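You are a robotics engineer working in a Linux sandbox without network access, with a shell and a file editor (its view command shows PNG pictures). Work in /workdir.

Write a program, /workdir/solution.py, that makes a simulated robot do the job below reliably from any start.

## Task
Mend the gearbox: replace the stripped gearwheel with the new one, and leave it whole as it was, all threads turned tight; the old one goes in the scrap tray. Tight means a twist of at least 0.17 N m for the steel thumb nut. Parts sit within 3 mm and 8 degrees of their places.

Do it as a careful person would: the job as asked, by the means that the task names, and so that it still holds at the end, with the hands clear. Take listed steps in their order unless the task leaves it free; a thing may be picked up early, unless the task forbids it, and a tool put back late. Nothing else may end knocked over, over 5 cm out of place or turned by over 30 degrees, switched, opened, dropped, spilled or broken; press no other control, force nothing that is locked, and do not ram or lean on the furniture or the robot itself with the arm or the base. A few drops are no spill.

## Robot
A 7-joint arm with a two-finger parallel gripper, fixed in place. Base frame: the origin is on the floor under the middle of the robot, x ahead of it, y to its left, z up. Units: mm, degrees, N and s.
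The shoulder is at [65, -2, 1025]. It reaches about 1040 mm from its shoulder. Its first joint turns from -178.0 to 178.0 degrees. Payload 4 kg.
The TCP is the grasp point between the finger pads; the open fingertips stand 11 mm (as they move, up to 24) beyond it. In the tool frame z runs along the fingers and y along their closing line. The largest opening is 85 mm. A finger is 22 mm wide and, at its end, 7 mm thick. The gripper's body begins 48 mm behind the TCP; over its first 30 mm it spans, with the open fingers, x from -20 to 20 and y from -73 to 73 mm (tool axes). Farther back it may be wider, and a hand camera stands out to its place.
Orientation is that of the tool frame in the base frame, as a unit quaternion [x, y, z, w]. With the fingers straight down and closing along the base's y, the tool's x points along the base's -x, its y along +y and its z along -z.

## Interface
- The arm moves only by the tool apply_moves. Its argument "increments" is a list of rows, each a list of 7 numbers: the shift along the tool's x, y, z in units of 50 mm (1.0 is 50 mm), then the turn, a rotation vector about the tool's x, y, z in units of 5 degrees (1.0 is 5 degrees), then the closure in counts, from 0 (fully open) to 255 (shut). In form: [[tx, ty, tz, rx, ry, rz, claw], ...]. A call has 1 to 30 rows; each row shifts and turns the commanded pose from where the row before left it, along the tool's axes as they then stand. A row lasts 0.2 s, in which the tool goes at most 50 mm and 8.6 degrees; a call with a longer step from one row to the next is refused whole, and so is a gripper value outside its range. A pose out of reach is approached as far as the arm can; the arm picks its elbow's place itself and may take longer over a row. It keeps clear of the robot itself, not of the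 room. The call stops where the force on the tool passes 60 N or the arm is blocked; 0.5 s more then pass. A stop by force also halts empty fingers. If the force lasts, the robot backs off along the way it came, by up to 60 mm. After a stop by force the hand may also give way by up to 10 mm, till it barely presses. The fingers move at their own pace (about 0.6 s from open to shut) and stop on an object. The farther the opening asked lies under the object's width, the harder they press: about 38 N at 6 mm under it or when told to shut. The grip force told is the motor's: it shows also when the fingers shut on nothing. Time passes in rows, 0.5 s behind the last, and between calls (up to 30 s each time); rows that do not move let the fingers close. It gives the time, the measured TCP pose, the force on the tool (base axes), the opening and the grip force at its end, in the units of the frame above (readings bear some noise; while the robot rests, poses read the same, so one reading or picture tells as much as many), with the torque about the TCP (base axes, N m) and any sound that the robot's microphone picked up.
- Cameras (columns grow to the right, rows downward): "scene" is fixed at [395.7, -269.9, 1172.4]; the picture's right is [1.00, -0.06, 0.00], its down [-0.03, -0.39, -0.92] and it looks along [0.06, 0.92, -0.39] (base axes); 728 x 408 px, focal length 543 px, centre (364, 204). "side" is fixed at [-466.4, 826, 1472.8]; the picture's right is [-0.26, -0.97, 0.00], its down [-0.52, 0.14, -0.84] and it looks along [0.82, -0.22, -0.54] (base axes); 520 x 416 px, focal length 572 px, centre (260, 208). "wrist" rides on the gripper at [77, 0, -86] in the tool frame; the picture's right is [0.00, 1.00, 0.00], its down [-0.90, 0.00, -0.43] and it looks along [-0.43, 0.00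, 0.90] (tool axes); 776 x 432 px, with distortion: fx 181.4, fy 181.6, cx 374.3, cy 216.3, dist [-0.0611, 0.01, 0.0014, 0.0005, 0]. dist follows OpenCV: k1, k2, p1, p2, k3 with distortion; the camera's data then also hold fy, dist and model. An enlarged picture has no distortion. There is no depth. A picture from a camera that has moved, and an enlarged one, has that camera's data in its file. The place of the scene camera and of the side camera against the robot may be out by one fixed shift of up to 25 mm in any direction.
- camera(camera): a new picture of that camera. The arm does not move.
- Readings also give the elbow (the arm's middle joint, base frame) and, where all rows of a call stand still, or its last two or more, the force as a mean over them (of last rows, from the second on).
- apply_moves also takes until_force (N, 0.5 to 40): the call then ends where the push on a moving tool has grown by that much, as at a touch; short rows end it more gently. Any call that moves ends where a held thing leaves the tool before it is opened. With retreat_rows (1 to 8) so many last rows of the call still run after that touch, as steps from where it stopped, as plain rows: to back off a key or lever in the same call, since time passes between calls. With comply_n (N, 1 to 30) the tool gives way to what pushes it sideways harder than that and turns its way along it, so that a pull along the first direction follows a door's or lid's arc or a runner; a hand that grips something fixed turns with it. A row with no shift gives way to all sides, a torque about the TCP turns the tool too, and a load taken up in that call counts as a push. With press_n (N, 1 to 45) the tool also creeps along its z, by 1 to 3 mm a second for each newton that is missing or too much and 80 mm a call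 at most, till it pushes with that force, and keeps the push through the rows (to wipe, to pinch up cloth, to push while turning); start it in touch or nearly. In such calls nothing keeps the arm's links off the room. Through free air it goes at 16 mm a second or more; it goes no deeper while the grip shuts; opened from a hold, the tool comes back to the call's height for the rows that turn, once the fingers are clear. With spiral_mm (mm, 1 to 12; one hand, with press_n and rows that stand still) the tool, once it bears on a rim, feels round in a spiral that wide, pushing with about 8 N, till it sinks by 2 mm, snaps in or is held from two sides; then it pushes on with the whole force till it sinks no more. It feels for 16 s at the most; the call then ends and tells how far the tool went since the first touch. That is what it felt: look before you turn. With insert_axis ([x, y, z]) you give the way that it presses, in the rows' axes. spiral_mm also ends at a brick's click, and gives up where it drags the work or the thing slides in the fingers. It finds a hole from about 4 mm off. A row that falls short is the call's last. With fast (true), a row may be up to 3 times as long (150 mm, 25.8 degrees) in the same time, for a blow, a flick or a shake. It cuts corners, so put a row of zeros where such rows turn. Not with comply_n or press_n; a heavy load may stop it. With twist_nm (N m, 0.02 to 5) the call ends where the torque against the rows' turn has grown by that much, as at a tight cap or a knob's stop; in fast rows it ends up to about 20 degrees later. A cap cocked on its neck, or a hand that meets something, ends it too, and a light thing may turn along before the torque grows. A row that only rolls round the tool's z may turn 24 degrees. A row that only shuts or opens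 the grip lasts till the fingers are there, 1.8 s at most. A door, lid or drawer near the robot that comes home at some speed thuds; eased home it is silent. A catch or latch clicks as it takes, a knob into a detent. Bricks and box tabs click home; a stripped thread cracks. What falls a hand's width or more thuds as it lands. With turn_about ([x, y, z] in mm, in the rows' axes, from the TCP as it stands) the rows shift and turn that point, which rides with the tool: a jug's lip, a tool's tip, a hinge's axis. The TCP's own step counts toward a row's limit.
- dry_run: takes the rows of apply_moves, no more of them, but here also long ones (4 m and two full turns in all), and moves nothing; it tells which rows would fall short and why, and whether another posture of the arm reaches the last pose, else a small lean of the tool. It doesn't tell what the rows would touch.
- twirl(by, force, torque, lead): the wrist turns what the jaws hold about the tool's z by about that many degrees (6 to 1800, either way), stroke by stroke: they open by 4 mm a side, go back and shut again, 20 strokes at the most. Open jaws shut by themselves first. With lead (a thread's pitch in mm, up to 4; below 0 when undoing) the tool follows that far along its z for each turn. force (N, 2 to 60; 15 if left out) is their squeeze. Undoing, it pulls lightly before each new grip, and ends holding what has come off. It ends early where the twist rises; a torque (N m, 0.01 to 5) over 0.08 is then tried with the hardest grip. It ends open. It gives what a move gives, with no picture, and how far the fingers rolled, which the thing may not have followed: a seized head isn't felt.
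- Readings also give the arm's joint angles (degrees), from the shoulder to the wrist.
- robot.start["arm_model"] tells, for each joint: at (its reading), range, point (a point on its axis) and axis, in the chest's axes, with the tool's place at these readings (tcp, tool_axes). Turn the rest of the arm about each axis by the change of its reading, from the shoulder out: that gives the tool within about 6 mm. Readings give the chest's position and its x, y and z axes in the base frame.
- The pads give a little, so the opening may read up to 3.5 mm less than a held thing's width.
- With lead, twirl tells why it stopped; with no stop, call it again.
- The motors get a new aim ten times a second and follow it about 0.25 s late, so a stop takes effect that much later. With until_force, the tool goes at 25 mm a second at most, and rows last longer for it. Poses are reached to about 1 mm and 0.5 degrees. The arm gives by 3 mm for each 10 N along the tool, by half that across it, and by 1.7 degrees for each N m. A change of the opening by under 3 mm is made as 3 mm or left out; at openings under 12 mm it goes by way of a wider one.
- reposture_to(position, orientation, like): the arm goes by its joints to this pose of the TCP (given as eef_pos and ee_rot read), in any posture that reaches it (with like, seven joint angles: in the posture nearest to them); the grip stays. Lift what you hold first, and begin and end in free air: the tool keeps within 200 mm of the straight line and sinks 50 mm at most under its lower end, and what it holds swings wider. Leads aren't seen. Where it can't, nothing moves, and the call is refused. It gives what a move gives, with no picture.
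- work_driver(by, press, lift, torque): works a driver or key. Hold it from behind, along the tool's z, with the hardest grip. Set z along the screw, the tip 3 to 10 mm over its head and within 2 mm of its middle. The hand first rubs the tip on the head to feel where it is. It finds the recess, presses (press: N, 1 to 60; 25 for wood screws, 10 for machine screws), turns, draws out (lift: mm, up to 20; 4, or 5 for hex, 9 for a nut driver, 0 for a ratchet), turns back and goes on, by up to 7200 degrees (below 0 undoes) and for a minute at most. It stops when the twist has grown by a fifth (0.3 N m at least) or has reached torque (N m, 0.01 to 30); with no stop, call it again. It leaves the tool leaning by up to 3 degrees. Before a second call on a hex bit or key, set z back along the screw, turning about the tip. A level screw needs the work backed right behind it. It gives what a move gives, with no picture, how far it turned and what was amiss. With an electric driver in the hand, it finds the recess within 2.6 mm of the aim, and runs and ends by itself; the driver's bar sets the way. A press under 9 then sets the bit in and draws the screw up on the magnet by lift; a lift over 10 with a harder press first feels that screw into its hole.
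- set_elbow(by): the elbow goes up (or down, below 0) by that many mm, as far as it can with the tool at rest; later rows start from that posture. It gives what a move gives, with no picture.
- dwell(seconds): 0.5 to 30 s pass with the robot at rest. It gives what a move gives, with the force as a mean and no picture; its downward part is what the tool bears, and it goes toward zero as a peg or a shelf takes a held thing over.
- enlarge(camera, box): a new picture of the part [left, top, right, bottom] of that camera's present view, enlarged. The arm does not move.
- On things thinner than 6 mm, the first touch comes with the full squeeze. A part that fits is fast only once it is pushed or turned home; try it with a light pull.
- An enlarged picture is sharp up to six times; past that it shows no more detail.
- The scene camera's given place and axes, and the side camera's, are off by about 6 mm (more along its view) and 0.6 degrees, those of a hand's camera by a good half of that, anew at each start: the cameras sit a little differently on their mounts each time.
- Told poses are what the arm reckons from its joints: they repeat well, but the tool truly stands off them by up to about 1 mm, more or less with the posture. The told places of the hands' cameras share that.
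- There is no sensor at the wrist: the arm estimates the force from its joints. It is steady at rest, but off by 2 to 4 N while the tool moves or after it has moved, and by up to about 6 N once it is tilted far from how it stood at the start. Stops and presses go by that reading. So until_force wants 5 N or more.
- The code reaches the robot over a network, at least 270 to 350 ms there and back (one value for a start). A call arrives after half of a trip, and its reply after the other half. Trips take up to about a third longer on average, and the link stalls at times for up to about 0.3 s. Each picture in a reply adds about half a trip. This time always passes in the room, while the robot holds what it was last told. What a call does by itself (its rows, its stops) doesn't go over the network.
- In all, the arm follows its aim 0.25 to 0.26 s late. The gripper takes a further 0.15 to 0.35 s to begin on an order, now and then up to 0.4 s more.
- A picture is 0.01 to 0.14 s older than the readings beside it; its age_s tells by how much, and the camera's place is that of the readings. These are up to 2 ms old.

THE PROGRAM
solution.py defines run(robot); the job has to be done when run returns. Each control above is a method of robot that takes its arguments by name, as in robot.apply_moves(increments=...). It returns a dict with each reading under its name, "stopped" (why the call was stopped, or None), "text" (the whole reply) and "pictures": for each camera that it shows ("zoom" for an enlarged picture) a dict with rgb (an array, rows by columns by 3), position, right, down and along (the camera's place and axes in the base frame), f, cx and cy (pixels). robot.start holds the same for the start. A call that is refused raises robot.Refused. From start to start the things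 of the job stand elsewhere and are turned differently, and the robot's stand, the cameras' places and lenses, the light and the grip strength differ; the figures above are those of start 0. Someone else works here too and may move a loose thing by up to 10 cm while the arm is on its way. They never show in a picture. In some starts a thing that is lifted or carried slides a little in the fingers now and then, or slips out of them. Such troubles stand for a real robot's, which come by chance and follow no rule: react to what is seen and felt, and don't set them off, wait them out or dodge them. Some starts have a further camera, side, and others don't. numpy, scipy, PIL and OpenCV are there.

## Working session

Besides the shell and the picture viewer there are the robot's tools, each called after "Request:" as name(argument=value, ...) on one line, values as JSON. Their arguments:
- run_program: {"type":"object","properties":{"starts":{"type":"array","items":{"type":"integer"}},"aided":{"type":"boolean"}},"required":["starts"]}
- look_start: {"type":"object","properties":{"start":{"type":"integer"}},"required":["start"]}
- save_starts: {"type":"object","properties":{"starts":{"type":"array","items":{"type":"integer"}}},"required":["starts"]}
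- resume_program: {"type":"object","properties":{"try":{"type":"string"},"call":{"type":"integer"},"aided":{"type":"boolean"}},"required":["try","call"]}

Start 0 reads:
t: 0.0
eef_pos: [177.0, 423.9, 1030.0]
ee_rot: [-0.001, 1.0, 0.0, 0.0]
contact_force: [0.0, -0.1, -0.1]
ft_torque: [0.01, -0.03, -0.01]
gripper_width: 85.3
gripper_force: 0.0
joint angles: [72.8, 19.0, -2.2, 86.3, 0.7, 74.7, 105.0]
elbow: [106.0, 129.1, 1422.8]
chest position: [-0.1, -0.0, 1024.7]
chest axes: [[1.0, 0.0, 0.0], [0.0, 1.0, 0.0], [0.0, 0.0, 1.0]]
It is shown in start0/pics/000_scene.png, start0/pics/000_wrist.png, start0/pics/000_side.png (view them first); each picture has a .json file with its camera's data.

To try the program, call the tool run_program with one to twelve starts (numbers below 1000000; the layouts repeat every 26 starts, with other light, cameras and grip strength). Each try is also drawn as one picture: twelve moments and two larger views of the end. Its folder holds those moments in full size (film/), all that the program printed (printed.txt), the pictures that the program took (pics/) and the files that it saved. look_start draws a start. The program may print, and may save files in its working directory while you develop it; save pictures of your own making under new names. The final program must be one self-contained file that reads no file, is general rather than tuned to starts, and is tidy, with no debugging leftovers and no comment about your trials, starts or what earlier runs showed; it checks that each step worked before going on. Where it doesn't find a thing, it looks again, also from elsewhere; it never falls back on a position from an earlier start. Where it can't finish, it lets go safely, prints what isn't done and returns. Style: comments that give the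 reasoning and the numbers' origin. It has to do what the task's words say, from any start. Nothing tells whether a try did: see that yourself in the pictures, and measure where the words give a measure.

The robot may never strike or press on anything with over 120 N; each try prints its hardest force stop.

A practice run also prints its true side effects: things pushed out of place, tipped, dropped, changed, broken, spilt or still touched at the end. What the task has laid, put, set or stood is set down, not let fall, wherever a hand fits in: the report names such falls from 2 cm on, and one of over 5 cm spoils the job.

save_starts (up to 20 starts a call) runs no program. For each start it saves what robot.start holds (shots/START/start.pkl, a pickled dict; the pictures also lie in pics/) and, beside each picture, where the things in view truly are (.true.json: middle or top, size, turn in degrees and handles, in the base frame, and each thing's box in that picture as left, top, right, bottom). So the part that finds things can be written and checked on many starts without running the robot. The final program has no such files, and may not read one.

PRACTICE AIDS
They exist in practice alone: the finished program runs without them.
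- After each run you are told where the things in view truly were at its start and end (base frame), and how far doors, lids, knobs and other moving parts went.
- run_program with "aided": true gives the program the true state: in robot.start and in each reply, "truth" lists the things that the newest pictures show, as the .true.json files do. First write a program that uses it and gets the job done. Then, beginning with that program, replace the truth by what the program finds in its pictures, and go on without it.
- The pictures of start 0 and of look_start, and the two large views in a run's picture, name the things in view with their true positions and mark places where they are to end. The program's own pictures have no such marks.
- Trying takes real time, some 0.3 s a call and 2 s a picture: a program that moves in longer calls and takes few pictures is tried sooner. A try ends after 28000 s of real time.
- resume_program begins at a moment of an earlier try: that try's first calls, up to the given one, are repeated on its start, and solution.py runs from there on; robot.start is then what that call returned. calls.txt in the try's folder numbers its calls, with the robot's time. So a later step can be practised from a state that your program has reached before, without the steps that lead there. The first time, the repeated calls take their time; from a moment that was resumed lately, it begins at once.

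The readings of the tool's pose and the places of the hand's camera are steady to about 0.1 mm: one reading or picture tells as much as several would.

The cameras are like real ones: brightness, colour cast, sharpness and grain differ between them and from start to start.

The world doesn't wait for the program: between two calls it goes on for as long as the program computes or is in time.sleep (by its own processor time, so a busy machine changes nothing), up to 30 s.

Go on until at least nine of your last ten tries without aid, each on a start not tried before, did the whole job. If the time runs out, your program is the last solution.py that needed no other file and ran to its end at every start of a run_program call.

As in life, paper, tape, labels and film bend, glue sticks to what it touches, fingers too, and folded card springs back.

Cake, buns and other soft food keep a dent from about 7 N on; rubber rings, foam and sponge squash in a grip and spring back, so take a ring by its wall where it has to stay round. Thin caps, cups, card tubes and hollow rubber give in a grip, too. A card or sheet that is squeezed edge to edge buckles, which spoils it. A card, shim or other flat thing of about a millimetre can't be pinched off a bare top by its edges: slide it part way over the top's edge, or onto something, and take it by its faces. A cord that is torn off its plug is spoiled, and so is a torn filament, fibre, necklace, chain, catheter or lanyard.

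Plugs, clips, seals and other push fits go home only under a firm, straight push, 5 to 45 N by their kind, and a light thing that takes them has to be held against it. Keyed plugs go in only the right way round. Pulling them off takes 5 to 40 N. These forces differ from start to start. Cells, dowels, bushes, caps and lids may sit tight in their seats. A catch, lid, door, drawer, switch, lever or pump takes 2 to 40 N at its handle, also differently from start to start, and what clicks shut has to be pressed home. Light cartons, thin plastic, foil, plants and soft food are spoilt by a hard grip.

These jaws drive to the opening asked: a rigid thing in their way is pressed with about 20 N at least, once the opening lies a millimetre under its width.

```bash
cd /workdir; ls -laR . | head -50; cat start0/pics/*.json; nproc; free -g; python3 -c "import cv2, scipy, numpy; print(cv2.__version__, scipy.__version__, numpy.__version__)"; pip list 2>/dev/null
```

```text
.:
total 16
drwxr-xr-x  4 agent agent 4096 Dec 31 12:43 .
drwxr-xr-x 22 root  root  4096 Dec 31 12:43 ..
drwxr-xr-x  2 agent agent 4096 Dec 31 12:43 pics
drwxr-xr-x  3 agent agent 4096 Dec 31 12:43 start0

./pics:
total 8
drwxr-xr-x 2 agent agent 4096 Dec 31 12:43 .
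drwxr-xr-x 4 agent agent 4096 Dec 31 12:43 ..

./start0:
total 12
drwxr-xr-x 3 agent agent 4096 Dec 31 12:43 .
drwxr-xr-x 4 agent agent 4096 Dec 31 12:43 ..
drwxr-xr-x 2 agent agent 4096 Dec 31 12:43 pics

./start0/pics:
total 1156
drwxr-xr-x 2 agent agent   4096 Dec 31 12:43 .
drwxr-xr-x 3 agent agent   4096 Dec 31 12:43 ..
-rw-r--r-- 1 agent agent    197 Jan  1  1970 000_scene.json
-rw-r--r-- 1 agent agent 399082 Jan  1  1970 000_scene.png
-rw-r--r-- 1 agent agent    198 Jan  1  1970 000_side.json
-rw-r--r-- 1 agent agent 349867 Jan  1  1970 000_side.png
-rw-r--r-- 1 agent agent    270 Jan  1  1970 000_wrist.json
-rw-r--r-- 1 agent agent 407330 Jan  1  1970 000_wrist.png
{"position": [395.7, -269.9, 1172.4], "right": [0.9979, -0.0647, 0.0], "down": [-0.0253, -0.3899, -0.9205], "along": [0.0596, 0.9186, -0.3907], "f": 543.1, "cx": 364.0, "cy": 204.0, "age_s": 0.032}{"position": [-466.4, 826.0, 1472.8], "right": [-0.2608, -0.9654, 0.0], "down": [-0.5168, 0.1396, -0.8447], "along": [0.8154, -0.2203, -0.5353], "f": 571.5, "cx": 260.0, "cy": 208.0, "age_s": 0.041}{"position": [100.7, 423.9, 1116.3], "right": [-0.0027, 1.0, -0.0006], "down": [0.9026, 0.0027, 0.4306], "along": [0.4306, 0.0006, -0.9026], "f": 181.4, "cx": 374.3, "cy": 216.3, "fy": 181.6, "dist": [-0.0611, 0.01, 0.0014, 0.0005, 0], "model": "radial", "age_s": 0.055}2
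               total        used        free      shared  buff/cache   available
Mem:               3           0           3           0           0           3
Swap:              0           0           0
4.12.0 1.16.1 2.3.5
```

View /workdir/start0/pics/000_scene.png

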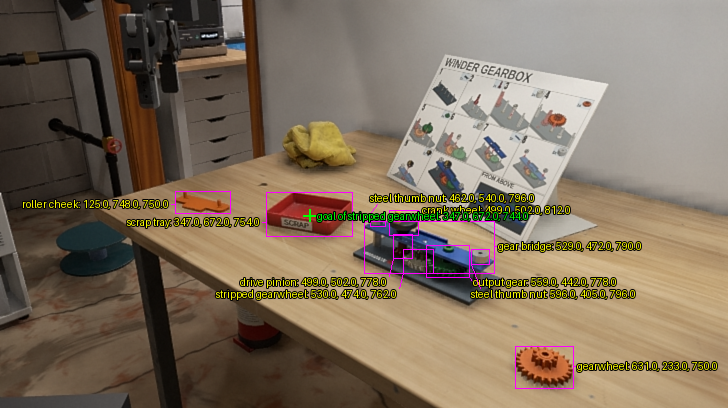

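View /workdir/start0/pics/000_wrist.png

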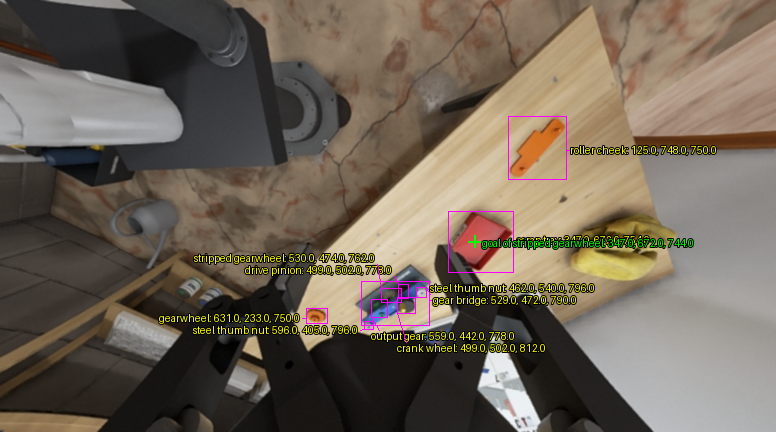

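View /workdir/start0/pics/000_side.png

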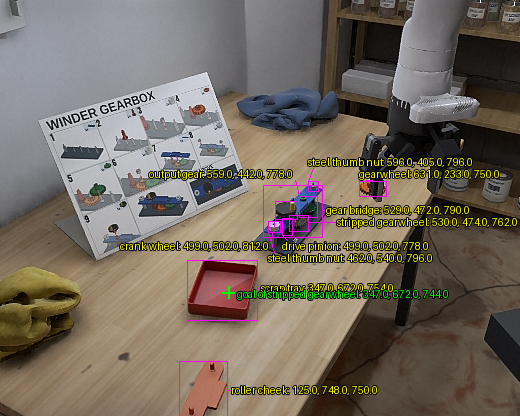

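Request:
save_starts(starts=[0,1,2,3,4,5,6,7,8,9,10,11,12,13,14,15,16,17,18,19])

```text
shots/0: start.pkl, pics/000_scene.true.json, pics/000_wrist.true.json, pics/000_side.true.json
shots/1: start.pkl, pics/000_scene.true.json, pics/000_wrist.true.json, pics/000_side.true.json
shots/2: start.pkl, pics/000_scene.true.json, pics/000_wrist.true.json, pics/000_side.true.json
shots/3: start.pkl, pics/000_scene.true.json, pics/000_wrist.true.json, pics/000_side.true.json
shots/4: start.pkl, pics/000_scene.true.json, pics/000_wrist.true.json, pics/000_side.true.json
shots/5: start.pkl, pics/000_scene.true.json, pics/000_wrist.true.json, pics/000_side.true.json
shots/6: start.pkl, pics/000_scene.true.json, pics/000_wrist.true.json, pics/000_side.true.json
shots/7: start.pkl, pics/000_scene.true.json, pics/000_wrist.true.json, pics/000_side.true.json
shots/8: start.pkl, pics/000_scene.true.json, pics/000_wrist.true.json, pics/000_side.true.json
shots/9: start.pkl, pics/000_scene.true.json, pics/000_wrist.true.json, pics/000_side.true.json
shots/10: start.pkl, pics/000_scene.true.json, pics/000_wrist.true.json, pics/000_side.true.json
shots/11: start.pkl, pics/000_scene.true.json, pics/000_wrist.true.json, pics/000_side.true.json
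shots/12: start.pkl, pics/000_scene.true.json, pics/000_wrist.true.json, pics/000_side.true.json
shots/13: start.pkl, pics/000_scene.true.json, pics/000_wrist.true.json, pics/000_side.true.json
shots/14: start.pkl, pics/000_scene.true.json, pics/000_wrist.true.json, pics/000_side.true.json
shots/15: start.pkl, pics/000_scene.true.json, pics/000_wrist.true.json, pics/000_side.true.json
shots/16: start.pkl, pics/000_scene.true.json, pics/000_wrist.true.json, pics/000_side.true.json
shots/17: start.pkl, pics/000_scene.true.json, pics/000_wrist.true.json, pics/000_side.true.json
shots/18: start.pkl, pics/000_scene.true.json, pics/000_wrist.true.json, pics/000_side.true.json
shots/19: start.pkl, pics/000_scene.true.json, pics/000_wrist.true.json, pics/000_side.true.json
```

```bash
cd /workdir; ls -R shots | head -30; cat shots/0/pics/*scene.true.json
```

```text
shots:
0
1
10
11
12
13
14
15
16
17
18
19
2
3
4
5
6
7
8
9

shots/0:
pics
start.pkl

shots/0/pics:
000_scene.json
000_scene.png
000_scene.true.json
{"time_s": 0.0, "things": [{"name": "drive pinion", "centre": [499.0, 502.0, 778.0], "size": [29.0, 28.0, 52.0], "yaw": -45.0, "tilt": 0, "foot_top_z": [752.0, 804.0], "box": [393, 234, 412, 258]}, {"name": "gearwheel", "centre": [631.0, 233.0, 750.0], "size": [64.0, 64.0, 21.0], "yaw": -46.0, "tilt": 0, "foot_top_z": [740.0, 761.0], "box": [515, 346, 573, 388]}, {"name": "output gear", "centre": [559.0, 442.0, 778.0], "size": [64.0, 64.0, 32.0], "yaw": -45.0, "tilt": 0, "foot_top_z": [762.0, 794.0], "box": [426, 245, 469, 277]}, {"name": "gear bridge", "centre": [529.0, 472.0, 790.0], "size": [216.0, 38.0, 12.0], "yaw": -45.0, "tilt": 0, "foot_top_z": [784.0, 796.0], "box": [364, 221, 494, 273]}, {"name": "crank wheel", "centre": [499.0, 502.0, 812.0], "size": [46.0, 46.0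, 41.0], "yaw": -45.0, "tilt": 0, "foot_top_z": [792.0, 833.0], "box": [389, 210, 418, 235]}, {"name": "steel thumb nut", "centre": [462.0, 540.0, 796.0], "size": [24.0, 24.0, 14.0], "yaw": -45.0, "tilt": 0, "foot_top_z": [789.0, 803.0], "box": [370, 214, 385, 226]}, {"name": "steel thumb nut", "centre": [596.0, 405.0, 796.0], "size": [24.0, 24.0, 14.0], "yaw": -45.0, "tilt": 0, "foot_top_z": [789.0, 803.0], "box": [471, 249, 489, 264]}, {"name": "stripped gearwheel", "centre": [530.0, 474.0, 762.0], "size": [64.0, 60.0, 21.0], "yaw": -45.0, "tilt": 0, "foot_top_z": [752.0, 773.0], "box": [403, 249, 433, 273]}, {"name": "scrap", "top": [347.0, 672.0, 744.0], "size": [124.0, 104.0], "yaw": -24.0}, {"name": "scrap tray", "centre": [347.0, 672.0, 754.0], "size": [130.0, 110.0, 28.0], "yaw": -24.0, "tilt": 0, "foot_top_z": [740.0, 768.0], "box": [266, 192, 352, 236]}, {"name": "roller cheek", "centre": [125.0, 748.0, 750.0], "size": [124.0, 49.0, 20.0], "yaw": -32.0, "tilt": 0, "foot_top_z": [740.0, 760.0], "box": [175, 191, 230, 213]}]}
```

Request:
save_starts(starts=[20,21,22,23,24,25,26,27,28,29,30,31,32,33,34,35,36,37,38,39])

```text
shots/20: start.pkl, pics/000_scene.true.json, pics/000_wrist.true.json, pics/000_side.true.json
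shots/21: start.pkl, pics/000_scene.true.json, pics/000_wrist.true.json, pics/000_side.true.json
shots/22: start.pkl, pics/000_scene.true.json, pics/000_wrist.true.json, pics/000_side.true.json
shots/23: start.pkl, pics/000_scene.true.json, pics/000_wrist.true.json, pics/000_side.true.json
shots/24: start.pkl, pics/000_scene.true.json, pics/000_wrist.true.json, pics/000_side.true.json
shots/25: start.pkl, pics/000_scene.true.json, pics/000_wrist.true.json, pics/000_side.true.json
shots/26: start.pkl, pics/000_scene.true.json, pics/000_wrist.true.json, pics/000_side.true.json
shots/27: start.pkl, pics/000_scene.true.json, pics/000_wrist.true.json, pics/000_side.true.json
shots/28: start.pkl, pics/000_scene.true.json, pics/000_wrist.true.json, pics/000_side.true.json
shots/29: start.pkl, pics/000_scene.true.json, pics/000_wrist.true.json, pics/000_side.true.json
shots/30: start.pkl, pics/000_scene.true.json, pics/000_wrist.true.json, pics/000_side.true.json
shots/31: start.pkl, pics/000_scene.true.json, pics/000_wrist.true.json, pics/000_side.true.json
shots/32: start.pkl, pics/000_scene.true.json, pics/000_wrist.true.json, pics/000_side.true.json
shots/33: start.pkl, pics/000_scene.true.json, pics/000_wrist.true.json, pics/000_side.true.json
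shots/34: start.pkl, pics/000_scene.true.json, pics/000_wrist.true.json, pics/000_side.true.json
shots/35: start.pkl, pics/000_scene.true.json, pics/000_wrist.true.json, pics/000_side.true.json
shots/36: start.pkl, pics/000_scene.true.json, pics/000_wrist.true.json, pics/000_side.true.json
shots/37: start.pkl, pics/000_scene.true.json, pics/000_wrist.true.json, pics/000_side.true.json
shots/38: start.pkl, pics/000_scene.true.json, pics/000_wrist.true.json, pics/000_side.true.json
shots/39: start.pkl, pics/000_scene.true.json, pics/000_wrist.true.json, pics/000_side.true.json
```

```bash
cd /workdir; cat > show_true.py <<'E'
import json,glob,pickle,sys
for s in range(int(sys.argv[1]),int(sys.argv[2])):
    st=pickle.load(open(f'shots/{s}/start.pkl','rb'))
    print('==',s,st['eef_pos'],st['ee_rot'],list(st['pictures']), st['chest position'] if 'chest position' in st else '', st['pictures']['scene']['position'])
    seen={}
    for c in ['scene','wrist','side']:
        try: d=json.load(open(f'shots/{s}/pics/000_{c}.true.json'))
        except: continue
        for t in d['things']:
            k=(t['name'],tuple(t.get('centre',t.get('top'))))
            seen.setdefault(k,[t,[]])[1].append(c[:2])
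    for k,(t,c) in seen.items():
        if k[0]=='scrap': continue
        print('  ',k[0],[int(v) for v in k[1]],[int(v) for v in t['size']],t['yaw'],t.get('foot_top_z'),','.join(c))
E
python3 show_true.py 0 14; python3 -c "
import pickle
st=pickle.load(open('shots/0/start.pkl','rb'))
for k,v in st.items():
    if k!='pictures': print(k,v)
for k,v in st['pictures'].items(): print(k,{a:b for a,b in v.items() if a!='rgb'})
"
```

```text
== 0 [177.0, 423.9, 1030.0] [-0.001, 1.0, 0.0, 0.0] ['scene', 'wrist', 'side'] [-0.1, -0.0, 1024.7] [ 395.7 -269.9 1172.4]
   drive pinion [499, 502, 778] [29, 28, 52] -45.0 [752.0, 804.0] sc,wr,si
   gearwheel [631, 233, 750] [64, 64, 21] -46.0 [740.0, 761.0] sc,wr,si
   output gear [559, 442, 778] [64, 64, 32] -45.0 [762.0, 794.0] sc,wr,si
   gear bridge [529, 472, 790] [216, 38, 12] -45.0 [784.0, 796.0] sc,wr,si
   crank wheel [499, 502, 812] [46, 46, 41] -45.0 [792.0, 833.0] sc,wr,si
   steel thumb nut [462, 540, 796] [24, 24, 14] -45.0 [789.0, 803.0] sc,wr,si
   steel thumb nut [596, 405, 796] [24, 24, 14] -45.0 [789.0, 803.0] sc,wr,si
   stripped gearwheel [530, 474, 762] [64, 60, 21] -45.0 [752.0, 773.0] sc,wr,si
   scrap tray [347, 672, 754] [130, 110, 28] -24.0 [740.0, 768.0] sc,wr,si
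   roller cheek [125, 748, 750] [124, 49, 20] -32.0 [740.0, 760.0] sc,wr,si
== 1 [453.2, 197.8, 991.7] [-0.001, 1.0, 0.0, 0.001] ['scene', 'wrist', 'side'] [0.2, 0.2, 1024.8] [-571.4  854.1 1233. ]
   drive pinion [428, 502, 778] [29, 28, 52] -45.0 [752.0, 804.0] sc,wr,si
   gearwheel [542, 208, 750] [64, 64, 21] 142.0 [740.0, 761.0] sc,wr,si
   output gear [488, 442, 778] [64, 64, 32] -45.0 [762.0, 794.0] sc,wr,si
   gear bridge [458, 472, 790] [216, 38, 12] -45.0 [784.0, 796.0] sc,wr,si
   crank wheel [428, 502, 812] [46, 46, 41] -45.0 [792.0, 833.0] sc,wr,si
   steel thumb nut [391, 540, 796] [24, 24, 14] -45.0 [789.0, 803.0] sc,wr,si
   steel thumb nut [525, 405, 796] [24, 24, 14] -45.0 [789.0, 803.0] sc,wr,si
   stripped gearwheel [460, 474, 762] [64, 60, 21] -45.0 [752.0, 773.0] sc,wr,si
   gearbox base [458, 472, 769] [220, 90, 58] -45.0 [740.0, 798.0] sc,wr,si
== 2 [56.8, 456.3, 1015.5] [0.0, 1.0, 0.0, 0.0] ['scene', 'wrist', 'side'] [0.0, 0.0, 1024.8] [-310.1  638.4 1159.9]
   drive pinion [534, 467, 778] [29, 28, 52] -45.0 [752.0, 804.0] sc,wr,si
   gearwheel [677, 273, 750] [64, 64, 21] 40.0 [740.0, 761.0] sc,wr,si
   output gear [594, 407, 778] [64, 64, 32] -45.0 [762.0, 794.0] sc,wr,si
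   gear bridge [564, 437, 790] [216, 38, 12] -45.0 [784.0, 796.0] sc,wr,si
   crank wheel [534, 467, 812] [46, 46, 41] -45.0 [792.0, 833.0] sc,wr,si
   steel thumb nut [497, 504, 796] [24, 24, 14] -45.0 [789.0, 803.0] sc,wr,si
   steel thumb nut [631, 370, 796] [24, 24, 14] -45.0 [789.0, 803.0] sc,wr,si
   stripped gearwheel [566, 439, 762] [64, 60, 21] -45.0 [752.0, 773.0] sc,wr,si
   roller cheek [161, 713, 750] [124, 49, 20] -32.0 [740.0, 760.0] sc,wr,si
== 3 [138.2, 438.7, 996.7] [0.0, 1.0, 0.0, 0.0] ['scene', 'wrist', 'side'] [-0.1, 0.1, 1024.8] [ 723.3 -181.6 1080.7]
   drive pinion [464, 538, 778] [29, 28, 52] -45.0 [752.0, 804.0] sc,wr,si
   gearwheel [581, 334, 750] [64, 64, 21] -145.0 [740.0, 761.0] sc,wr,si
   output gear [524, 478, 778] [64, 64, 32] -45.0 [762.0, 794.0] sc,wr,si
   gear bridge [494, 508, 790] [216, 38, 12] -45.0 [784.0, 796.0] sc,wr,si
   crank wheel [464, 538, 812] [46, 46, 41] -45.0 [792.0, 833.0] sc,wr,si
   steel thumb nut [426, 575, 796] [24, 24, 14] -45.0 [789.0, 803.0] sc,wr,si
   steel thumb nut [561, 441, 796] [24, 24, 14] -45.0 [789.0, 803.0] sc,wr,si
   stripped gearwheel [495, 509, 762] [64, 60, 21] -45.0 [752.0, 773.0] sc,wr,si
   scrap tray [282, 659, 754] [130, 110, 28] -61.0 [740.0, 768.0] sc,wr,si
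   roller cheek [90, 783, 750] [124, 49, 20] -32.0 [740.0, 760.0] sc,wr,si
   gearbox base [494, 508, 769] [220, 90, 58] -45.0 [740.0, 798.0] sc,wr,si
== 4 [451.4, 85.5, 1089.1] [-0.001, 1.0, 0.0, 0.0] ['scene', 'wrist', 'side'] [0.0, 0.1, 1024.7] [ 285.9 -350.9 1098.5]
   drive pinion [464, 467, 778] [29, 28, 52] -45.0 [752.0, 804.0] sc,wr,si
   gearwheel [681, 280, 750] [64, 64, 21] -21.0 [740.0, 761.0] sc,wr,si
   shaft spacer [494, 437, 778] [16, 16, 10] -45.0 [773.0, 783.0] sc,wr,si
   output gear [524, 407, 778] [64, 64, 32] -45.0 [762.0, 794.0] sc,wr,si
   gear bridge [494, 437, 790] [216, 38, 12] -45.0 [784.0, 796.0] sc,wr,si
   crank wheel [464, 467, 812] [46, 46, 41] -45.0 [792.0, 833.0] sc,wr,si
   steel thumb nut [426, 504, 796] [24, 24, 14] -45.0 [789.0, 803.0] sc,wr,si
   steel thumb nut [561, 370, 796] [24, 24, 14] -45.0 [789.0, 803.0] sc,wr,si
   stripped gearwheel [495, 439, 762] [64, 60, 21] -45.0 [752.0, 773.0] sc,wr,si
== 5 [417.7, 192.6, 1081.7] [0.001, 1.0, 0.0, 0.0] ['scene', 'wrist', 'side'] [0.1, 0.2, 1024.8] [-283.4  680.6 1036. ]
   drive pinion [499, 432, 778] [29, 28, 52] -45.0 [752.0, 804.0] sc,wr,si
   gearwheel [528, 226, 750] [64, 64, 21] -155.0 [740.0, 761.0] sc,wr,si
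   output gear [559, 372, 778] [64, 64, 32] -45.0 [762.0, 794.0] sc,wr,si
   gear bridge [529, 402, 790] [216, 38, 12] -45.0 [784.0, 796.0] sc,wr,si
   crank wheel [499, 432, 812] [46, 46, 41] -45.0 [792.0, 833.0] sc,wr,si
   steel thumb nut [462, 469, 796] [24, 24, 14] -45.0 [789.0, 803.0] sc,wr,si
   steel thumb nut [596, 334, 796] [24, 24, 14] -45.0 [789.0, 803.0] sc,wr,si
   stripped gearwheel [530, 403, 762] [64, 60, 21] -45.0 [752.0, 773.0] sc,wr,si
   gearbox base [529, 402, 769] [220, 90, 58] -45.0 [740.0, 798.0] sc,wr,si
== 6 [435.1, 233.1, 1089.4] [0.0, 1.0, -0.001, 0.0] ['scene', 'wrist', 'side'] [0.1, -0.1, 1024.7] [ 211.3 -261.6 1092. ]
   drive pinion [428, 502, 778] [29, 28, 52] -45.0 [752.0, 804.0] sc,wr,si
   gearwheel [534, 226, 750] [64, 64, 21] 43.0 [740.0, 761.0] sc,wr,si
   shaft spacer [458, 472, 778] [16, 16, 10] -45.0 [773.0, 783.0] sc,wr,si
   output gear [488, 442, 778] [64, 64, 32] -45.0 [762.0, 794.0] sc,wr,si
   gear bridge [458, 472, 790] [216, 38, 12] -45.0 [784.0, 796.0] sc,wr,si
   crank wheel [428, 502, 812] [46, 46, 41] -45.0 [792.0, 833.0] sc,wr,si
   steel thumb nut [391, 540, 796] [24, 24, 14] -45.0 [789.0, 803.0] sc,wr,si
   steel thumb nut [525, 405, 796] [24, 24, 14] -45.0 [789.0, 803.0] sc,wr,si
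   stripped gearwheel [460, 474, 762] [64, 60, 21] -45.0 [752.0, 773.0] sc,wr,si
   gearbox base [458, 472, 769] [220, 90, 58] -45.0 [740.0, 798.0] sc,wr,si
== 7 [458.0, 42.8, 1041.0] [0.0, 1.0, 0.0, 0.0] ['scene', 'wrist', 'side'] [-0.1, 0.2, 1024.8] [-315.   718.8 1037.5]
   drive pinion [499, 432, 778] [29, 28, 52] -45.0 [752.0, 804.0] sc,wr,si
   gearwheel [531, 228, 750] [64, 64, 21] -173.0 [740.0, 761.0] sc,wr,si
   output gear [559, 372, 778] [64, 64, 32] -45.0 [762.0, 794.0] sc,wr,si
   gear bridge [529, 402, 790] [216, 38, 12] -45.0 [784.0, 796.0] sc,wr,si
   crank wheel [499, 432, 812] [46, 46, 41] -45.0 [792.0, 833.0] sc,wr,si
   steel thumb nut [462, 469, 796] [24, 24, 14] -45.0 [789.0, 803.0] sc,wr,si
   steel thumb nut [596, 334, 796] [24, 24, 14] -45.0 [789.0, 803.0] sc,wr,si
   stripped gearwheel [530, 403, 762] [64, 60, 21] -45.0 [752.0, 773.0] sc,wr,si
== 8 [527.7, -67.5, 1013.1] [-0.001, 1.0, 0.0, 0.001] ['scene', 'wrist', 'side'] [-0.2, 0.1, 1024.9] [-297.3  503.4 1242.6]
   drive pinion [464, 396, 778] [29, 28, 52] -45.0 [752.0, 804.0] sc,wr,si
   gearwheel [646, 127, 750] [64, 64, 21] -133.0 [740.0, 761.0] sc,wr,si
   output gear [524, 336, 778] [64, 64, 32] -45.0 [762.0, 794.0] sc,wr,si
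   gear bridge [494, 366, 790] [216, 38, 12] -45.0 [784.0, 796.0] sc,wr,si
   crank wheel [464, 396, 812] [46, 46, 41] -45.0 [792.0, 833.0] sc,wr,si
   steel thumb nut [426, 433, 796] [24, 24, 14] -45.0 [789.0, 803.0] sc,wr,si
   steel thumb nut [561, 299, 796] [24, 24, 14] -45.0 [789.0, 803.0] sc,wr,si
   stripped gearwheel [495, 368, 762] [64, 60, 21] -45.0 [752.0, 773.0] sc,wr,si
== 9 [450.9, 89.6, 1089.0] [0.0, 1.0, 0.0, 0.0] ['scene', 'wrist', 'side'] [-0.2, 0.1, 1025.0] [-361.2  311.8 1090.1]
   drive pinion [428, 361, 778] [29, 28, 52] -45.0 [752.0, 804.0] sc,wr,si
   gearwheel [548, 158, 750] [64, 64, 21] 89.0 [740.0, 761.0] sc,wr,si
   output gear [488, 301, 778] [64, 64, 32] -45.0 [762.0, 794.0] sc,wr,si
   gear bridge [458, 331, 790] [216, 38, 12] -45.0 [784.0, 796.0] sc,wr,si
   crank wheel [428, 361, 812] [46, 46, 41] -45.0 [792.0, 833.0] sc,wr,si
   steel thumb nut [391, 398, 796] [24, 24, 14] -45.0 [789.0, 803.0] sc,wr,si
   steel thumb nut [525, 264, 796] [24, 24, 14] -45.0 [789.0, 803.0] sc,wr,si
   stripped gearwheel [460, 332, 762] [64, 60, 21] -45.0 [752.0, 773.0] sc,wr,si
   gearbox base [458, 331, 769] [220, 90, 58] -45.0 [740.0, 798.0] sc,wr,si
== 10 [530.5, 6.9, 989.3] [0.0, 1.0, 0.0, 0.0] ['scene', 'wrist', 'side'] [-0.1, 0.0, 1024.9] [-668.4  545.3 1355.6]
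   drive pinion [393, 396, 778] [29, 28, 52] -45.0 [752.0, 804.0] sc,wr,si
   gearwheel [535, 190, 750] [64, 64, 21] -127.0 [740.0, 761.0] sc,wr,si
   output gear [453, 336, 778] [64, 64, 32] -45.0 [762.0, 794.0] sc,wr,si
   gear bridge [423, 366, 790] [216, 38, 12] -45.0 [784.0, 796.0] sc,wr,si
   crank wheel [393, 396, 812] [46, 46, 41] -45.0 [792.0, 833.0] sc,wr,si
   steel thumb nut [356, 433, 796] [24, 24, 14] -45.0 [789.0, 803.0] sc,wr,si
   steel thumb nut [490, 299, 796] [24, 24, 14] -45.0 [789.0, 803.0] sc,wr,si
   stripped gearwheel [424, 368, 762] [64, 60, 21] -45.0 [752.0, 773.0] sc,wr,si
   gearbox base [423, 366, 769] [220, 90, 58] -45.0 [740.0, 798.0] sc,wr,si
== 11 [293.1, 353.8, 1053.6] [0.0, 1.0, 0.0, -0.001] ['scene', 'wrist', 'side'] [-0.1, -0.1, 1024.9] [-287.   437.8 1214.7]
   drive pinion [464, 396, 778] [29, 28, 52] -45.0 [752.0, 804.0] sc,wr,si
   gearwheel [718, 177, 750] [64, 64, 21] 58.0 [740.0, 761.0] sc,wr,si
   output gear [524, 336, 778] [64, 64, 32] -45.0 [762.0, 794.0] sc,wr,si
   gear bridge [494, 366, 790] [216, 38, 12] -45.0 [784.0, 796.0] sc,wr,si
   crank wheel [464, 396, 812] [46, 46, 41] -45.0 [792.0, 833.0] sc,wr,si
   steel thumb nut [426, 433, 796] [24, 24, 14] -45.0 [789.0, 803.0] sc,wr,si
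   steel thumb nut [561, 299, 796] [24, 24, 14] -45.0 [789.0, 803.0] sc,wr,si
   stripped gearwheel [495, 368, 762] [64, 60, 21] -45.0 [752.0, 773.0] sc,wr,si
   gearbox base [494, 366, 769] [220, 90, 58] -45.0 [740.0, 798.0] sc,wr,si
   scrap tray [308, 587, 754] [130, 110, 28] -64.0 [740.0, 768.0] sc,wr,si
== 12 [457.5, 43.9, 1080.1] [0.001, 1.0, -0.001, 0.0] ['scene', 'wrist', 'side'] [0.0, 0.0, 1024.7] [ 324.  -438.9 1064. ]
   drive pinion [393, 396, 778] [29, 28, 52] -45.0 [752.0, 804.0] sc,wr,si
   gearwheel [454, 148, 750] [64, 64, 21] -75.0 [740.0, 761.0] sc,wr,si
   shaft spacer [423, 366, 778] [16, 16, 10] -45.0 [773.0, 783.0] sc,wr,si
   output gear [453, 336, 778] [64, 64, 32] -45.0 [762.0, 794.0] sc,wr,si
   gear bridge [423, 366, 790] [216, 38, 12] -45.0 [784.0, 796.0] sc,wr,si
   crank wheel [393, 396, 812] [46, 46, 41] -45.0 [792.0, 833.0] sc,wr,si
   steel thumb nut [356, 433, 796] [24, 24, 14] -45.0 [789.0, 803.0] sc,wr,si
   steel thumb nut [490, 299, 796] [24, 24, 14] -45.0 [789.0, 803.0] sc,wr,si
   stripped gearwheel [424, 368, 762] [64, 60, 21] -45.0 [752.0, 773.0] sc,wr,si
== 13 [255.5, 358.7, 1007.4] [0.0, 1.0, 0.0, 0.0] ['scene', 'wrist', 'side'] [-0.1, -0.1, 1024.7] [ 442.4 -510.1 1170.1]
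   drive pinion [499, 361, 778] [29, 28, 52] -45.0 [752.0, 804.0] sc,wr,si
   gearwheel [719, 53, 750] [64, 64, 21] 135.0 [740.0, 761.0] sc,wr,si
   output gear [559, 301, 778] [64, 64, 32] -45.0 [762.0, 794.0] sc,wr,si
   gear bridge [529, 331, 790] [216, 38, 12] -45.0 [784.0, 796.0] sc,wr,si
   crank wheel [499, 361, 812] [46, 46, 41] -45.0 [792.0, 833.0] sc,wr,si
   steel thumb nut [462, 398, 796] [24, 24, 14] -45.0 [789.0, 803.0] sc,wr,si
   steel thumb nut [596, 264, 796] [24, 24, 14] -45.0 [789.0, 803.0] sc,wr,si
   stripped gearwheel [530, 332, 762] [64, 60, 21] -45.0 [752.0, 773.0] sc,wr,si
   scrap tray [287, 498, 754] [130, 110, 28] -29.0 [740.0, 768.0] sc,wr,si
   gearbox base [529, 331, 769] [220, 90, 58] -45.0 [740.0, 798.0] sc,wr,si
   roller cheek [125, 607, 750] [124, 49, 20] -32.0 [740.0, 760.0] sc,wr,si
stopped None
text t: 0.0
eef_pos: [177.0, 423.9, 1030.0]
ee_rot: [-0.001, 1.0, 0.0, 0.0]
contact_force: [0.0, -0.1, -0.1]
ft_torque: [0.01, -0.03, -0.01]
gripper_width: 85.3
gripper_force: 0.0
joint angles: [72.8, 19.0, -2.2, 86.3, 0.7, 74.7, 105.0]
elbow: [106.0, 129.1, 1422.8]
chest position: [-0.1, -0.0, 1024.7]
chest axes: [[1.0, 0.0, 0.0], [0.0, 1.0, 0.0], [0.0, 0.0, 1.0]]
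t 0.0
eef_pos [177.0, 423.9, 1030.0]
ee_rot [-0.001, 1.0, 0.0, 0.0]
contact_force [0.0, -0.1, -0.1]
ft_torque [0.01, -0.03, -0.01]
gripper_width 85.3
gripper_force 0.0
joint angles [72.8, 19.0, -2.2, 86.3, 0.7, 74.7, 105.0]
elbow [106.0, 129.1, 1422.8]
chest position [-0.1, -0.0, 1024.7]
chest axes [[1.0, 0.0, 0.0], [0.0, 1.0, 0.0], [0.0, 0.0, 1.0]]
arm_model {'at': [72.84, 19.03, -2.2, 86.31, 0.75, 74.68, 104.97], 'range': [[-175.0, 175.0], [-126.0, 126.0], [-175.0, 175.0], [2.0, 145.0], [-175.0, 175.0], [-117.0, 117.0], [-175.0, 175.0]], 'point': [[60.0, 0.0, -128.4], [65.1, -1.6, 0.0], [91.5, 62.1, 198.9], [105.5, 129.3, 397.8], [151.0, 325.2, 342.8], [177.1, 424.0, 314.8], [176.9, 424.0, 147.4]], 'axis': [[0.0, 0.0, 1.0], [-0.9555, 0.295, 0.0], [-0.0962, -0.3116, -0.9453], [-0.9655, 0.2601, 0.0125], [-0.2477, -0.9321, 0.2644], [-0.9665, 0.2568, -0.0001], [-0.0001, 0.0002, 1.0]], 'slides': [False, False, False, False, False, False, False], 'tcp': [176.9, 424.0, 5.3], 'tool_axes': [[-1.0, -0.0015, -0.0001], [-0.0015, 1.0, -0.0002], [0.0001, -0.0002, -1.0]]}
scene {'position': array([ 395.7, -269.9, 1172.4]), 'right': array([ 0.9979, -0.0647,  0.    ]), 'down': array([-0.0253, -0.3899, -0.9205]), 'along': array([ 0.0596,  0.9186, -0.3907]), 'f': 543.1, 'cx': 364.0, 'cy': 204.0, 'age_s': 0.032}
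wrist {'position': array([ 100.7,  423.9, 1116.3]), 'right': array([-2.7e-03,  1.0e+00, -6.0e-04]), 'down': array([0.9026, 0.0027, 0.4306]), 'along': array([ 4.306e-01,  6.000e-04, -9.026e-01]), 'f': 181.4, 'cx': 374.3, 'cy': 216.3, 'fy': 181.6, 'dist': array([-0.0611,  0.01  ,  0.0014,  0.0005,  0.    ]), 'model': 'radial', 'age_s': 0.055}
side {'position': array([-466.4,  826. , 1472.8]), 'right': array([-0.2608, -0.9654,  0.    ]), 'down': array([-0.5168,  0.1396, -0.8447]), 'along': array([ 0.8154, -0.2203, -0.5353]), 'f': 571.5, 'cx': 260.0, 'cy': 208.0, 'age_s': 0.041}
```

```bash
cd /workdir; python3 show_true.py 14 40 | grep -E "==|gearwheel|bridge|tray|cheek" | grep -v stripped | cut -c1-110; python3 show_true.py 0 40 | grep -v == | sed 's/\[.*//' | sort | uniq -c
python3 -c "
import cv2,numpy as np,pickle
ims=[pickle.load(open(f'shots/{s}/start.pkl','rb'))['pictures']['scene']['rgb'] for s in range(1,10)]
print([i.shape for i in ims])
ims=[cv2.resize(i,(640,360)) for i in ims]
cv2.imwrite('pics/m1.png',np.vstack([np.hstack(ims[i:i+3]) for i in (0,3,6)])[:,:,::-1])
"
```

```text
== 14 [242.1, 391.1, 1076.7] [0.0, 1.0, 0.0, 0.0] ['scene', 'wrist', 'side'] [0.1, 0.1, 1024.8] [-560.5  822.5
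   gearwheel [613, 240, 750] [64, 64, 21] -73.0 [740.0, 761.0] sc,wr,si
   gear bridge [494, 437, 790] [216, 38, 12] -45.0 [784.0, 796.0] sc,wr,si
   scrap tray [276, 633, 754] [130, 110, 28] -35.0 [740.0, 768.0] sc,wr,si
== 15 [64.1, 370.5, 1079.7] [0.0, 1.0, -0.001, -0.001] ['scene', 'wrist', 'side'] [-0.1, 0.1, 1024.7] [ 406.1 
   gearwheel [626, 370, 750] [64, 64, 21] 140.0 [740.0, 761.0] sc,wr,si
   gear bridge [458, 543, 790] [216, 38, 12] -45.0 [784.0, 796.0] sc,wr,si
== 16 [278.8, 365.8, 1073.4] [0.0, 1.0, 0.0, 0.0] ['scene', 'wrist', 'side'] [0.0, 0.2, 1025.0] [-675.5  418.6
   gearwheel [549, 279, 750] [64, 64, 21] 98.0 [740.0, 761.0] sc,wr,si
   gear bridge [458, 472, 790] [216, 38, 12] -45.0 [784.0, 796.0] sc,wr,si
   scrap tray [290, 637, 754] [130, 110, 28] -55.0 [740.0, 768.0] sc,wr,si
== 17 [-16.3, 375.6, 1088.3] [0.001, 1.0, 0.0, 0.0] ['scene', 'wrist', 'side'] [-0.0, 0.1, 1024.8] [-438.1  57
   gearwheel [552, 223, 750] [64, 64, 21] -36.0 [740.0, 761.0] sc,wr,si
   gear bridge [458, 472, 790] [216, 38, 12] -45.0 [784.0, 796.0] sc,wr,si
== 18 [20.8, 445.7, 1046.6] [0.0, 1.0, -0.001, 0.0] ['scene', 'wrist', 'side'] [0.1, 0.0, 1024.7] [ 472.4 -404
   gearwheel [640, 230, 750] [64, 64, 21] 7.0 [740.0, 761.0] sc,wr,si
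   gear bridge [458, 402, 790] [216, 38, 12] -45.0 [784.0, 796.0] sc,wr,si
   roller cheek [55, 677, 750] [124, 49, 20] -32.0 [740.0, 760.0] sc,wr,si
   scrap tray [256, 508, 754] [130, 110, 28] -31.0 [740.0, 768.0] sc,wr,si
== 19 [449.9, 96.4, 1088.7] [0.001, 1.0, 0.002, 0.0] ['scene', 'wrist', 'side'] [0.1, 0.2, 1024.7] [ -88.4  97
   gearwheel [751, 251, 750] [64, 64, 21] 87.0 [740.0, 761.0] sc,wr,si
   gear bridge [564, 437, 790] [216, 38, 12] -45.0 [784.0, 796.0] sc,wr,si
== 20 [112.1, 446.3, 996.9] [0.0, 1.0, 0.001, 0.0] ['scene', 'wrist', 'side'] [0.1, 0.1, 1024.9] [ 548.4 -286.
   gearwheel [488, 229, 750] [64, 64, 21] 14.0 [740.0, 761.0] sc,wr,si
   gear bridge [387, 402, 790] [216, 38, 12] -45.0 [784.0, 796.0] sc,wr,si
   scrap tray [214, 540, 754] [130, 110, 28] -66.0 [740.0, 768.0] sc,wr,si
   roller cheek [-16, 677, 750] [124, 49, 20] -32.0 [740.0, 760.0] sc,wr,si
== 21 [204.0, 418.9, 1070.8] [0.001, 1.0, -0.001, 0.0] ['scene', 'wrist', 'side'] [-0.1, -0.1, 1024.8] [-220. 
   gearwheel [622, 259, 750] [64, 64, 21] 143.0 [740.0, 761.0] sc,wr,si
   gear bridge [529, 472, 790] [216, 38, 12] -45.0 [784.0, 796.0] sc,wr,si
   scrap tray [395, 610, 754] [130, 110, 28] -123.0 [740.0, 768.0] sc,wr,si
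== 22 [182.9, 434.6, 1055.0] [0.0, 1.0, -0.001, 0.0] ['scene', 'wrist', 'side'] [0.0, -0.1, 1024.8] [ 389.1 -3
   gearwheel [634, 256, 750] [64, 64, 21] 158.0 [740.0, 761.0] sc,wr,si
   gear bridge [387, 472, 790] [216, 38, 12] -45.0 [784.0, 796.0] sc,wr,si
   scrap tray [141, 611, 754] [130, 110, 28] -20.0 [740.0, 768.0] sc,wr,si
== 23 [255.4, 382.4, 1084.6] [0.0, 1.0, 0.0, 0.0] ['scene', 'wrist', 'side'] [0.1, -0.0, 1024.7] [-299.   572.
   gearwheel [689, 212, 750] [64, 64, 21] -117.0 [740.0, 761.0] sc,wr,si
   gear bridge [494, 437, 790] [216, 38, 12] -45.0 [784.0, 796.0] sc,wr,si
   scrap tray [274, 554, 754] [130, 110, 28] -43.0 [740.0, 768.0] sc,wr,si
== 24 [251.3, 440.1, 1002.3] [-0.001, 1.0, 0.0, 0.0] ['scene', 'wrist', 'side'] [0.0, 0.2, 1024.8] [ 667.4 -37
   gearwheel [594, 190, 750] [64, 64, 21] 5.0 [740.0, 761.0] sc,wr,si
   gear bridge [494, 366, 790] [216, 38, 12] -45.0 [784.0, 796.0] sc,wr,si
   scrap tray [284, 473, 754] [130, 110, 28] -46.0 [740.0, 768.0] sc,wr,si
   roller cheek [90, 642, 750] [124, 49, 20] -32.0 [740.0, 760.0] sc,wr,si
== 25 [148.2, 435.1, 1053.1] [0.0, 1.0, 0.0, 0.001] ['scene', 'wrist', 'side'] [-0.1, 0.0, 1024.8] [ 530.3 -62
   gearwheel [599, 282, 750] [64, 64, 21] 145.0 [740.0, 761.0] sc,wr,si
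   gear bridge [458, 402, 790] [216, 38, 12] -45.0 [784.0, 796.0] sc,wr,si
   scrap tray [245, 579, 754] [130, 110, 28] -26.0 [740.0, 768.0] sc,wr,si
   roller cheek [55, 677, 750] [124, 49, 20] -32.0 [740.0, 760.0] sc,wr,si
== 26 [79.2, 453.1, 1017.2] [0.0, 1.0, 0.0, 0.0] ['scene', 'wrist', 'side'] [-0.1, -0.2, 1024.7] [ 624.1 -310.
   gearwheel [631, 233, 750] [64, 64, 21] -46.0 [740.0, 761.0] sc,wr,si
   gear bridge [529, 472, 790] [216, 38, 12] -45.0 [784.0, 796.0] sc,wr,si
   roller cheek [125, 748, 750] [124, 49, 20] -32.0 [740.0, 760.0] sc,wr,si
   scrap tray [347, 672, 754] [130, 110, 28] -24.0 [740.0, 768.0] sc,wr,si
== 27 [99.1, 449.5, 1021.5] [0.001, 1.0, 0.0, 0.0] ['scene', 'wrist', 'side'] [-0.0, 0.1, 1024.9] [-272.8  642
   gearwheel [542, 208, 750] [64, 64, 21] 142.0 [740.0, 761.0] sc,wr,si
   gear bridge [458, 472, 790] [216, 38, 12] -45.0 [784.0, 796.0] sc,wr,si
   scrap tray [296, 634, 754] [130, 110, 28] -71.0 [740.0, 768.0] sc,wr,si
   roller cheek [55, 748, 750] [124, 49, 20] -32.0 [740.0, 760.0] sc,wr,si
== 28 [455.1, 107.0, 1089.4] [0.0, 1.0, 0.001, 0.001] ['scene', 'wrist', 'side'] [0.0, 0.0, 1024.7] [-463.3  9
   gearwheel [677, 273, 750] [64, 64, 21] 40.0 [740.0, 761.0] sc,wr,si
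   gear bridge [564, 437, 790] [216, 38, 12] -45.0 [784.0, 796.0] sc,wr,si
== 29 [257.0, 406.9, 983.8] [0.001, 1.0, 0.001, 0.0] ['scene', 'wrist', 'side'] [-0.0, 0.2, 1024.7] [ 487.7 -2
   gearwheel [581, 334, 750] [64, 64, 21] -145.0 [740.0, 761.0] sc,wr,si
   gear bridge [494, 508, 790] [216, 38, 12] -45.0 [784.0, 796.0] sc,wr,si
   scrap tray [282, 659, 754] [130, 110, 28] -61.0 [740.0, 768.0] sc,wr,si
== 30 [314.8, 335.2, 1078.3] [-0.001, 1.0, 0.0, 0.0] ['scene', 'wrist', 'side'] [-0.0, 0.0, 1024.7] [ 205.5 -3
   gearwheel [681, 280, 750] [64, 64, 21] -21.0 [740.0, 761.0] sc,wr,si
   gear bridge [494, 437, 790] [216, 38, 12] -45.0 [784.0, 796.0] sc,wr,si
   scrap tray [275, 625, 754] [130, 110, 28] -30.0 [740.0, 768.0] sc,wr,si
== 31 [460.4, -1.2, 1057.4] [0.0, 1.0, -0.002, 0.002] ['scene', 'wrist', 'side'] [0.0, 0.1, 1024.7] [ 349.4 -4
   gearwheel [528, 226, 750] [64, 64, 21] -155.0 [740.0, 761.0] sc,wr,si
   gear bridge [529, 402, 790] [216, 38, 12] -45.0 [784.0, 796.0] sc,wr,si
== 32 [144.1, 420.3, 995.4] [0.001, 1.0, -0.001, 0.0] ['scene', 'wrist', 'side'] [-0.0, 0.1, 1024.8] [ 174.  -
   gearwheel [534, 226, 750] [64, 64, 21] 43.0 [740.0, 761.0] sc,wr,si
   gear bridge [458, 472, 790] [216, 38, 12] -45.0 [784.0, 796.0] sc,wr,si
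   scrap tray [234, 743, 754] [130, 110, 28] -46.0 [740.0, 768.0] sc,wr,si
   roller cheek [55, 748, 750] [124, 49, 20] -32.0 [740.0, 760.0] sc,wr,si
== 33 [368.4, 317.9, 984.5] [0.0, 1.0, 0.0, 0.0] ['scene', 'wrist', 'side'] [0.1, 0.0, 1024.7] [ 692.6 -219.5 
   gearwheel [531, 228, 750] [64, 64, 21] -173.0 [740.0, 761.0] sc,wr,si
   gear bridge [529, 402, 790] [216, 38, 12] -45.0 [784.0, 796.0] sc,wr,si
   scrap tray [322, 589, 754] [130, 110, 28] -28.0 [740.0, 768.0] sc,wr,si
== 34 [401.1, 259.3, 1017.5] [0.0, 1.0, 0.0, 0.0] ['scene', 'wrist', 'side'] [0.1, 0.1, 1024.9] [ 748.1 -718.1
   gearwheel [646, 127, 750] [64, 64, 21] -133.0 [740.0, 761.0] sc,wr,si
   gear bridge [494, 366, 790] [216, 38, 12] -45.0 [784.0, 796.0] sc,wr,si
   scrap tray [285, 522, 754] [130, 110, 28] -71.0 [740.0, 768.0] sc,wr,si
== 35 [67.4, 454.3, 1066.9] [-0.001, 1.0, 0.0, 0.001] ['scene', 'wrist', 'side'] [0.0, -0.1, 1024.8] [-390.5  
   gearwheel [548, 158, 750] [64, 64, 21] 89.0 [740.0, 761.0] sc,wr,si
   gear bridge [458, 331, 790] [216, 38, 12] -45.0 [784.0, 796.0] sc,wr,si
   roller cheek [55, 607, 750] [124, 49, 20] -32.0 [740.0, 760.0] sc,wr,si
   scrap tray [271, 535, 754] [130, 110, 28] -57.0 [740.0, 768.0] sc,wr,si
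== 36 [48.0, 457.4, 1039.5] [0.001, 1.0, 0.001, 0.0] ['scene', 'wrist', 'side'] [-0.0, 0.1, 1024.8] [ 562.3 -3
   gearwheel [535, 190, 750] [64, 64, 21] -127.0 [740.0, 761.0] sc,wr,si
   gear bridge [423, 366, 790] [216, 38, 12] -45.0 [784.0, 796.0] sc,wr,si
   scrap tray [201, 554, 754] [130, 110, 28] -31.0 [740.0, 768.0] sc,wr,si
   roller cheek [19, 642, 750] [124, 49, 20] -32.0 [740.0, 760.0] sc,wr,si
== 37 [435.1, 76.0, 1084.5] [0.001, 1.0, -0.001, 0.001] ['scene', 'wrist', 'side'] [0.0, -0.1, 1024.7] [-295.6
   gearwheel [718, 177, 750] [64, 64, 21] 58.0 [740.0, 761.0] sc,wr,si
   gear bridge [494, 366, 790] [216, 38, 12] -45.0 [784.0, 796.0] sc,wr,si
== 38 [445.5, 113.7, 1060.2] [0.0, 1.0, 0.0, 0.0] ['scene', 'wrist', 'side'] [0.0, 0.0, 1024.7] [-295.7  713.6
   gearwheel [454, 148, 750] [64, 64, 21] -75.0 [740.0, 761.0] sc,wr,si
   gear bridge [423, 366, 790] [216, 38, 12] -45.0 [784.0, 796.0] sc,wr,si
== 39 [192.1, 418.0, 1074.1] [0.0, 1.0, 0.0, 0.0] ['scene', 'wrist', 'side'] [0.2, -0.0, 1024.8] [ 546.7 -529.
   gearwheel [719, 53, 750] [64, 64, 21] 135.0 [740.0, 761.0] sc,wr,si
   gear bridge [529, 331, 790] [216, 38, 12] -45.0 [784.0, 796.0] sc,wr,si
   scrap tray [287, 498, 754] [130, 110, 28] -29.0 [740.0, 768.0] sc,wr,si
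   roller cheek [125, 607, 750] [124, 49, 20] -32.0 [740.0, 760.0] sc,wr,si
     40    crank wheel 
     40    drive pinion 
     40    gear bridge 
     22    gearbox base 
      1    gearbox leaflet 
     40    gearwheel 
     40    output gear 
     14    roller cheek 
     23    scrap tray 
      7    shaft spacer 
     80    steel thumb nut 
     40    stripped gearwheel 
[(408, 728, 3), (408, 728, 3), (408, 728, 3), (408, 728, 3), (408, 728, 3), (408, 728, 3), (408, 728, 3), (408, 728, 3), (408, 728, 3)]
```

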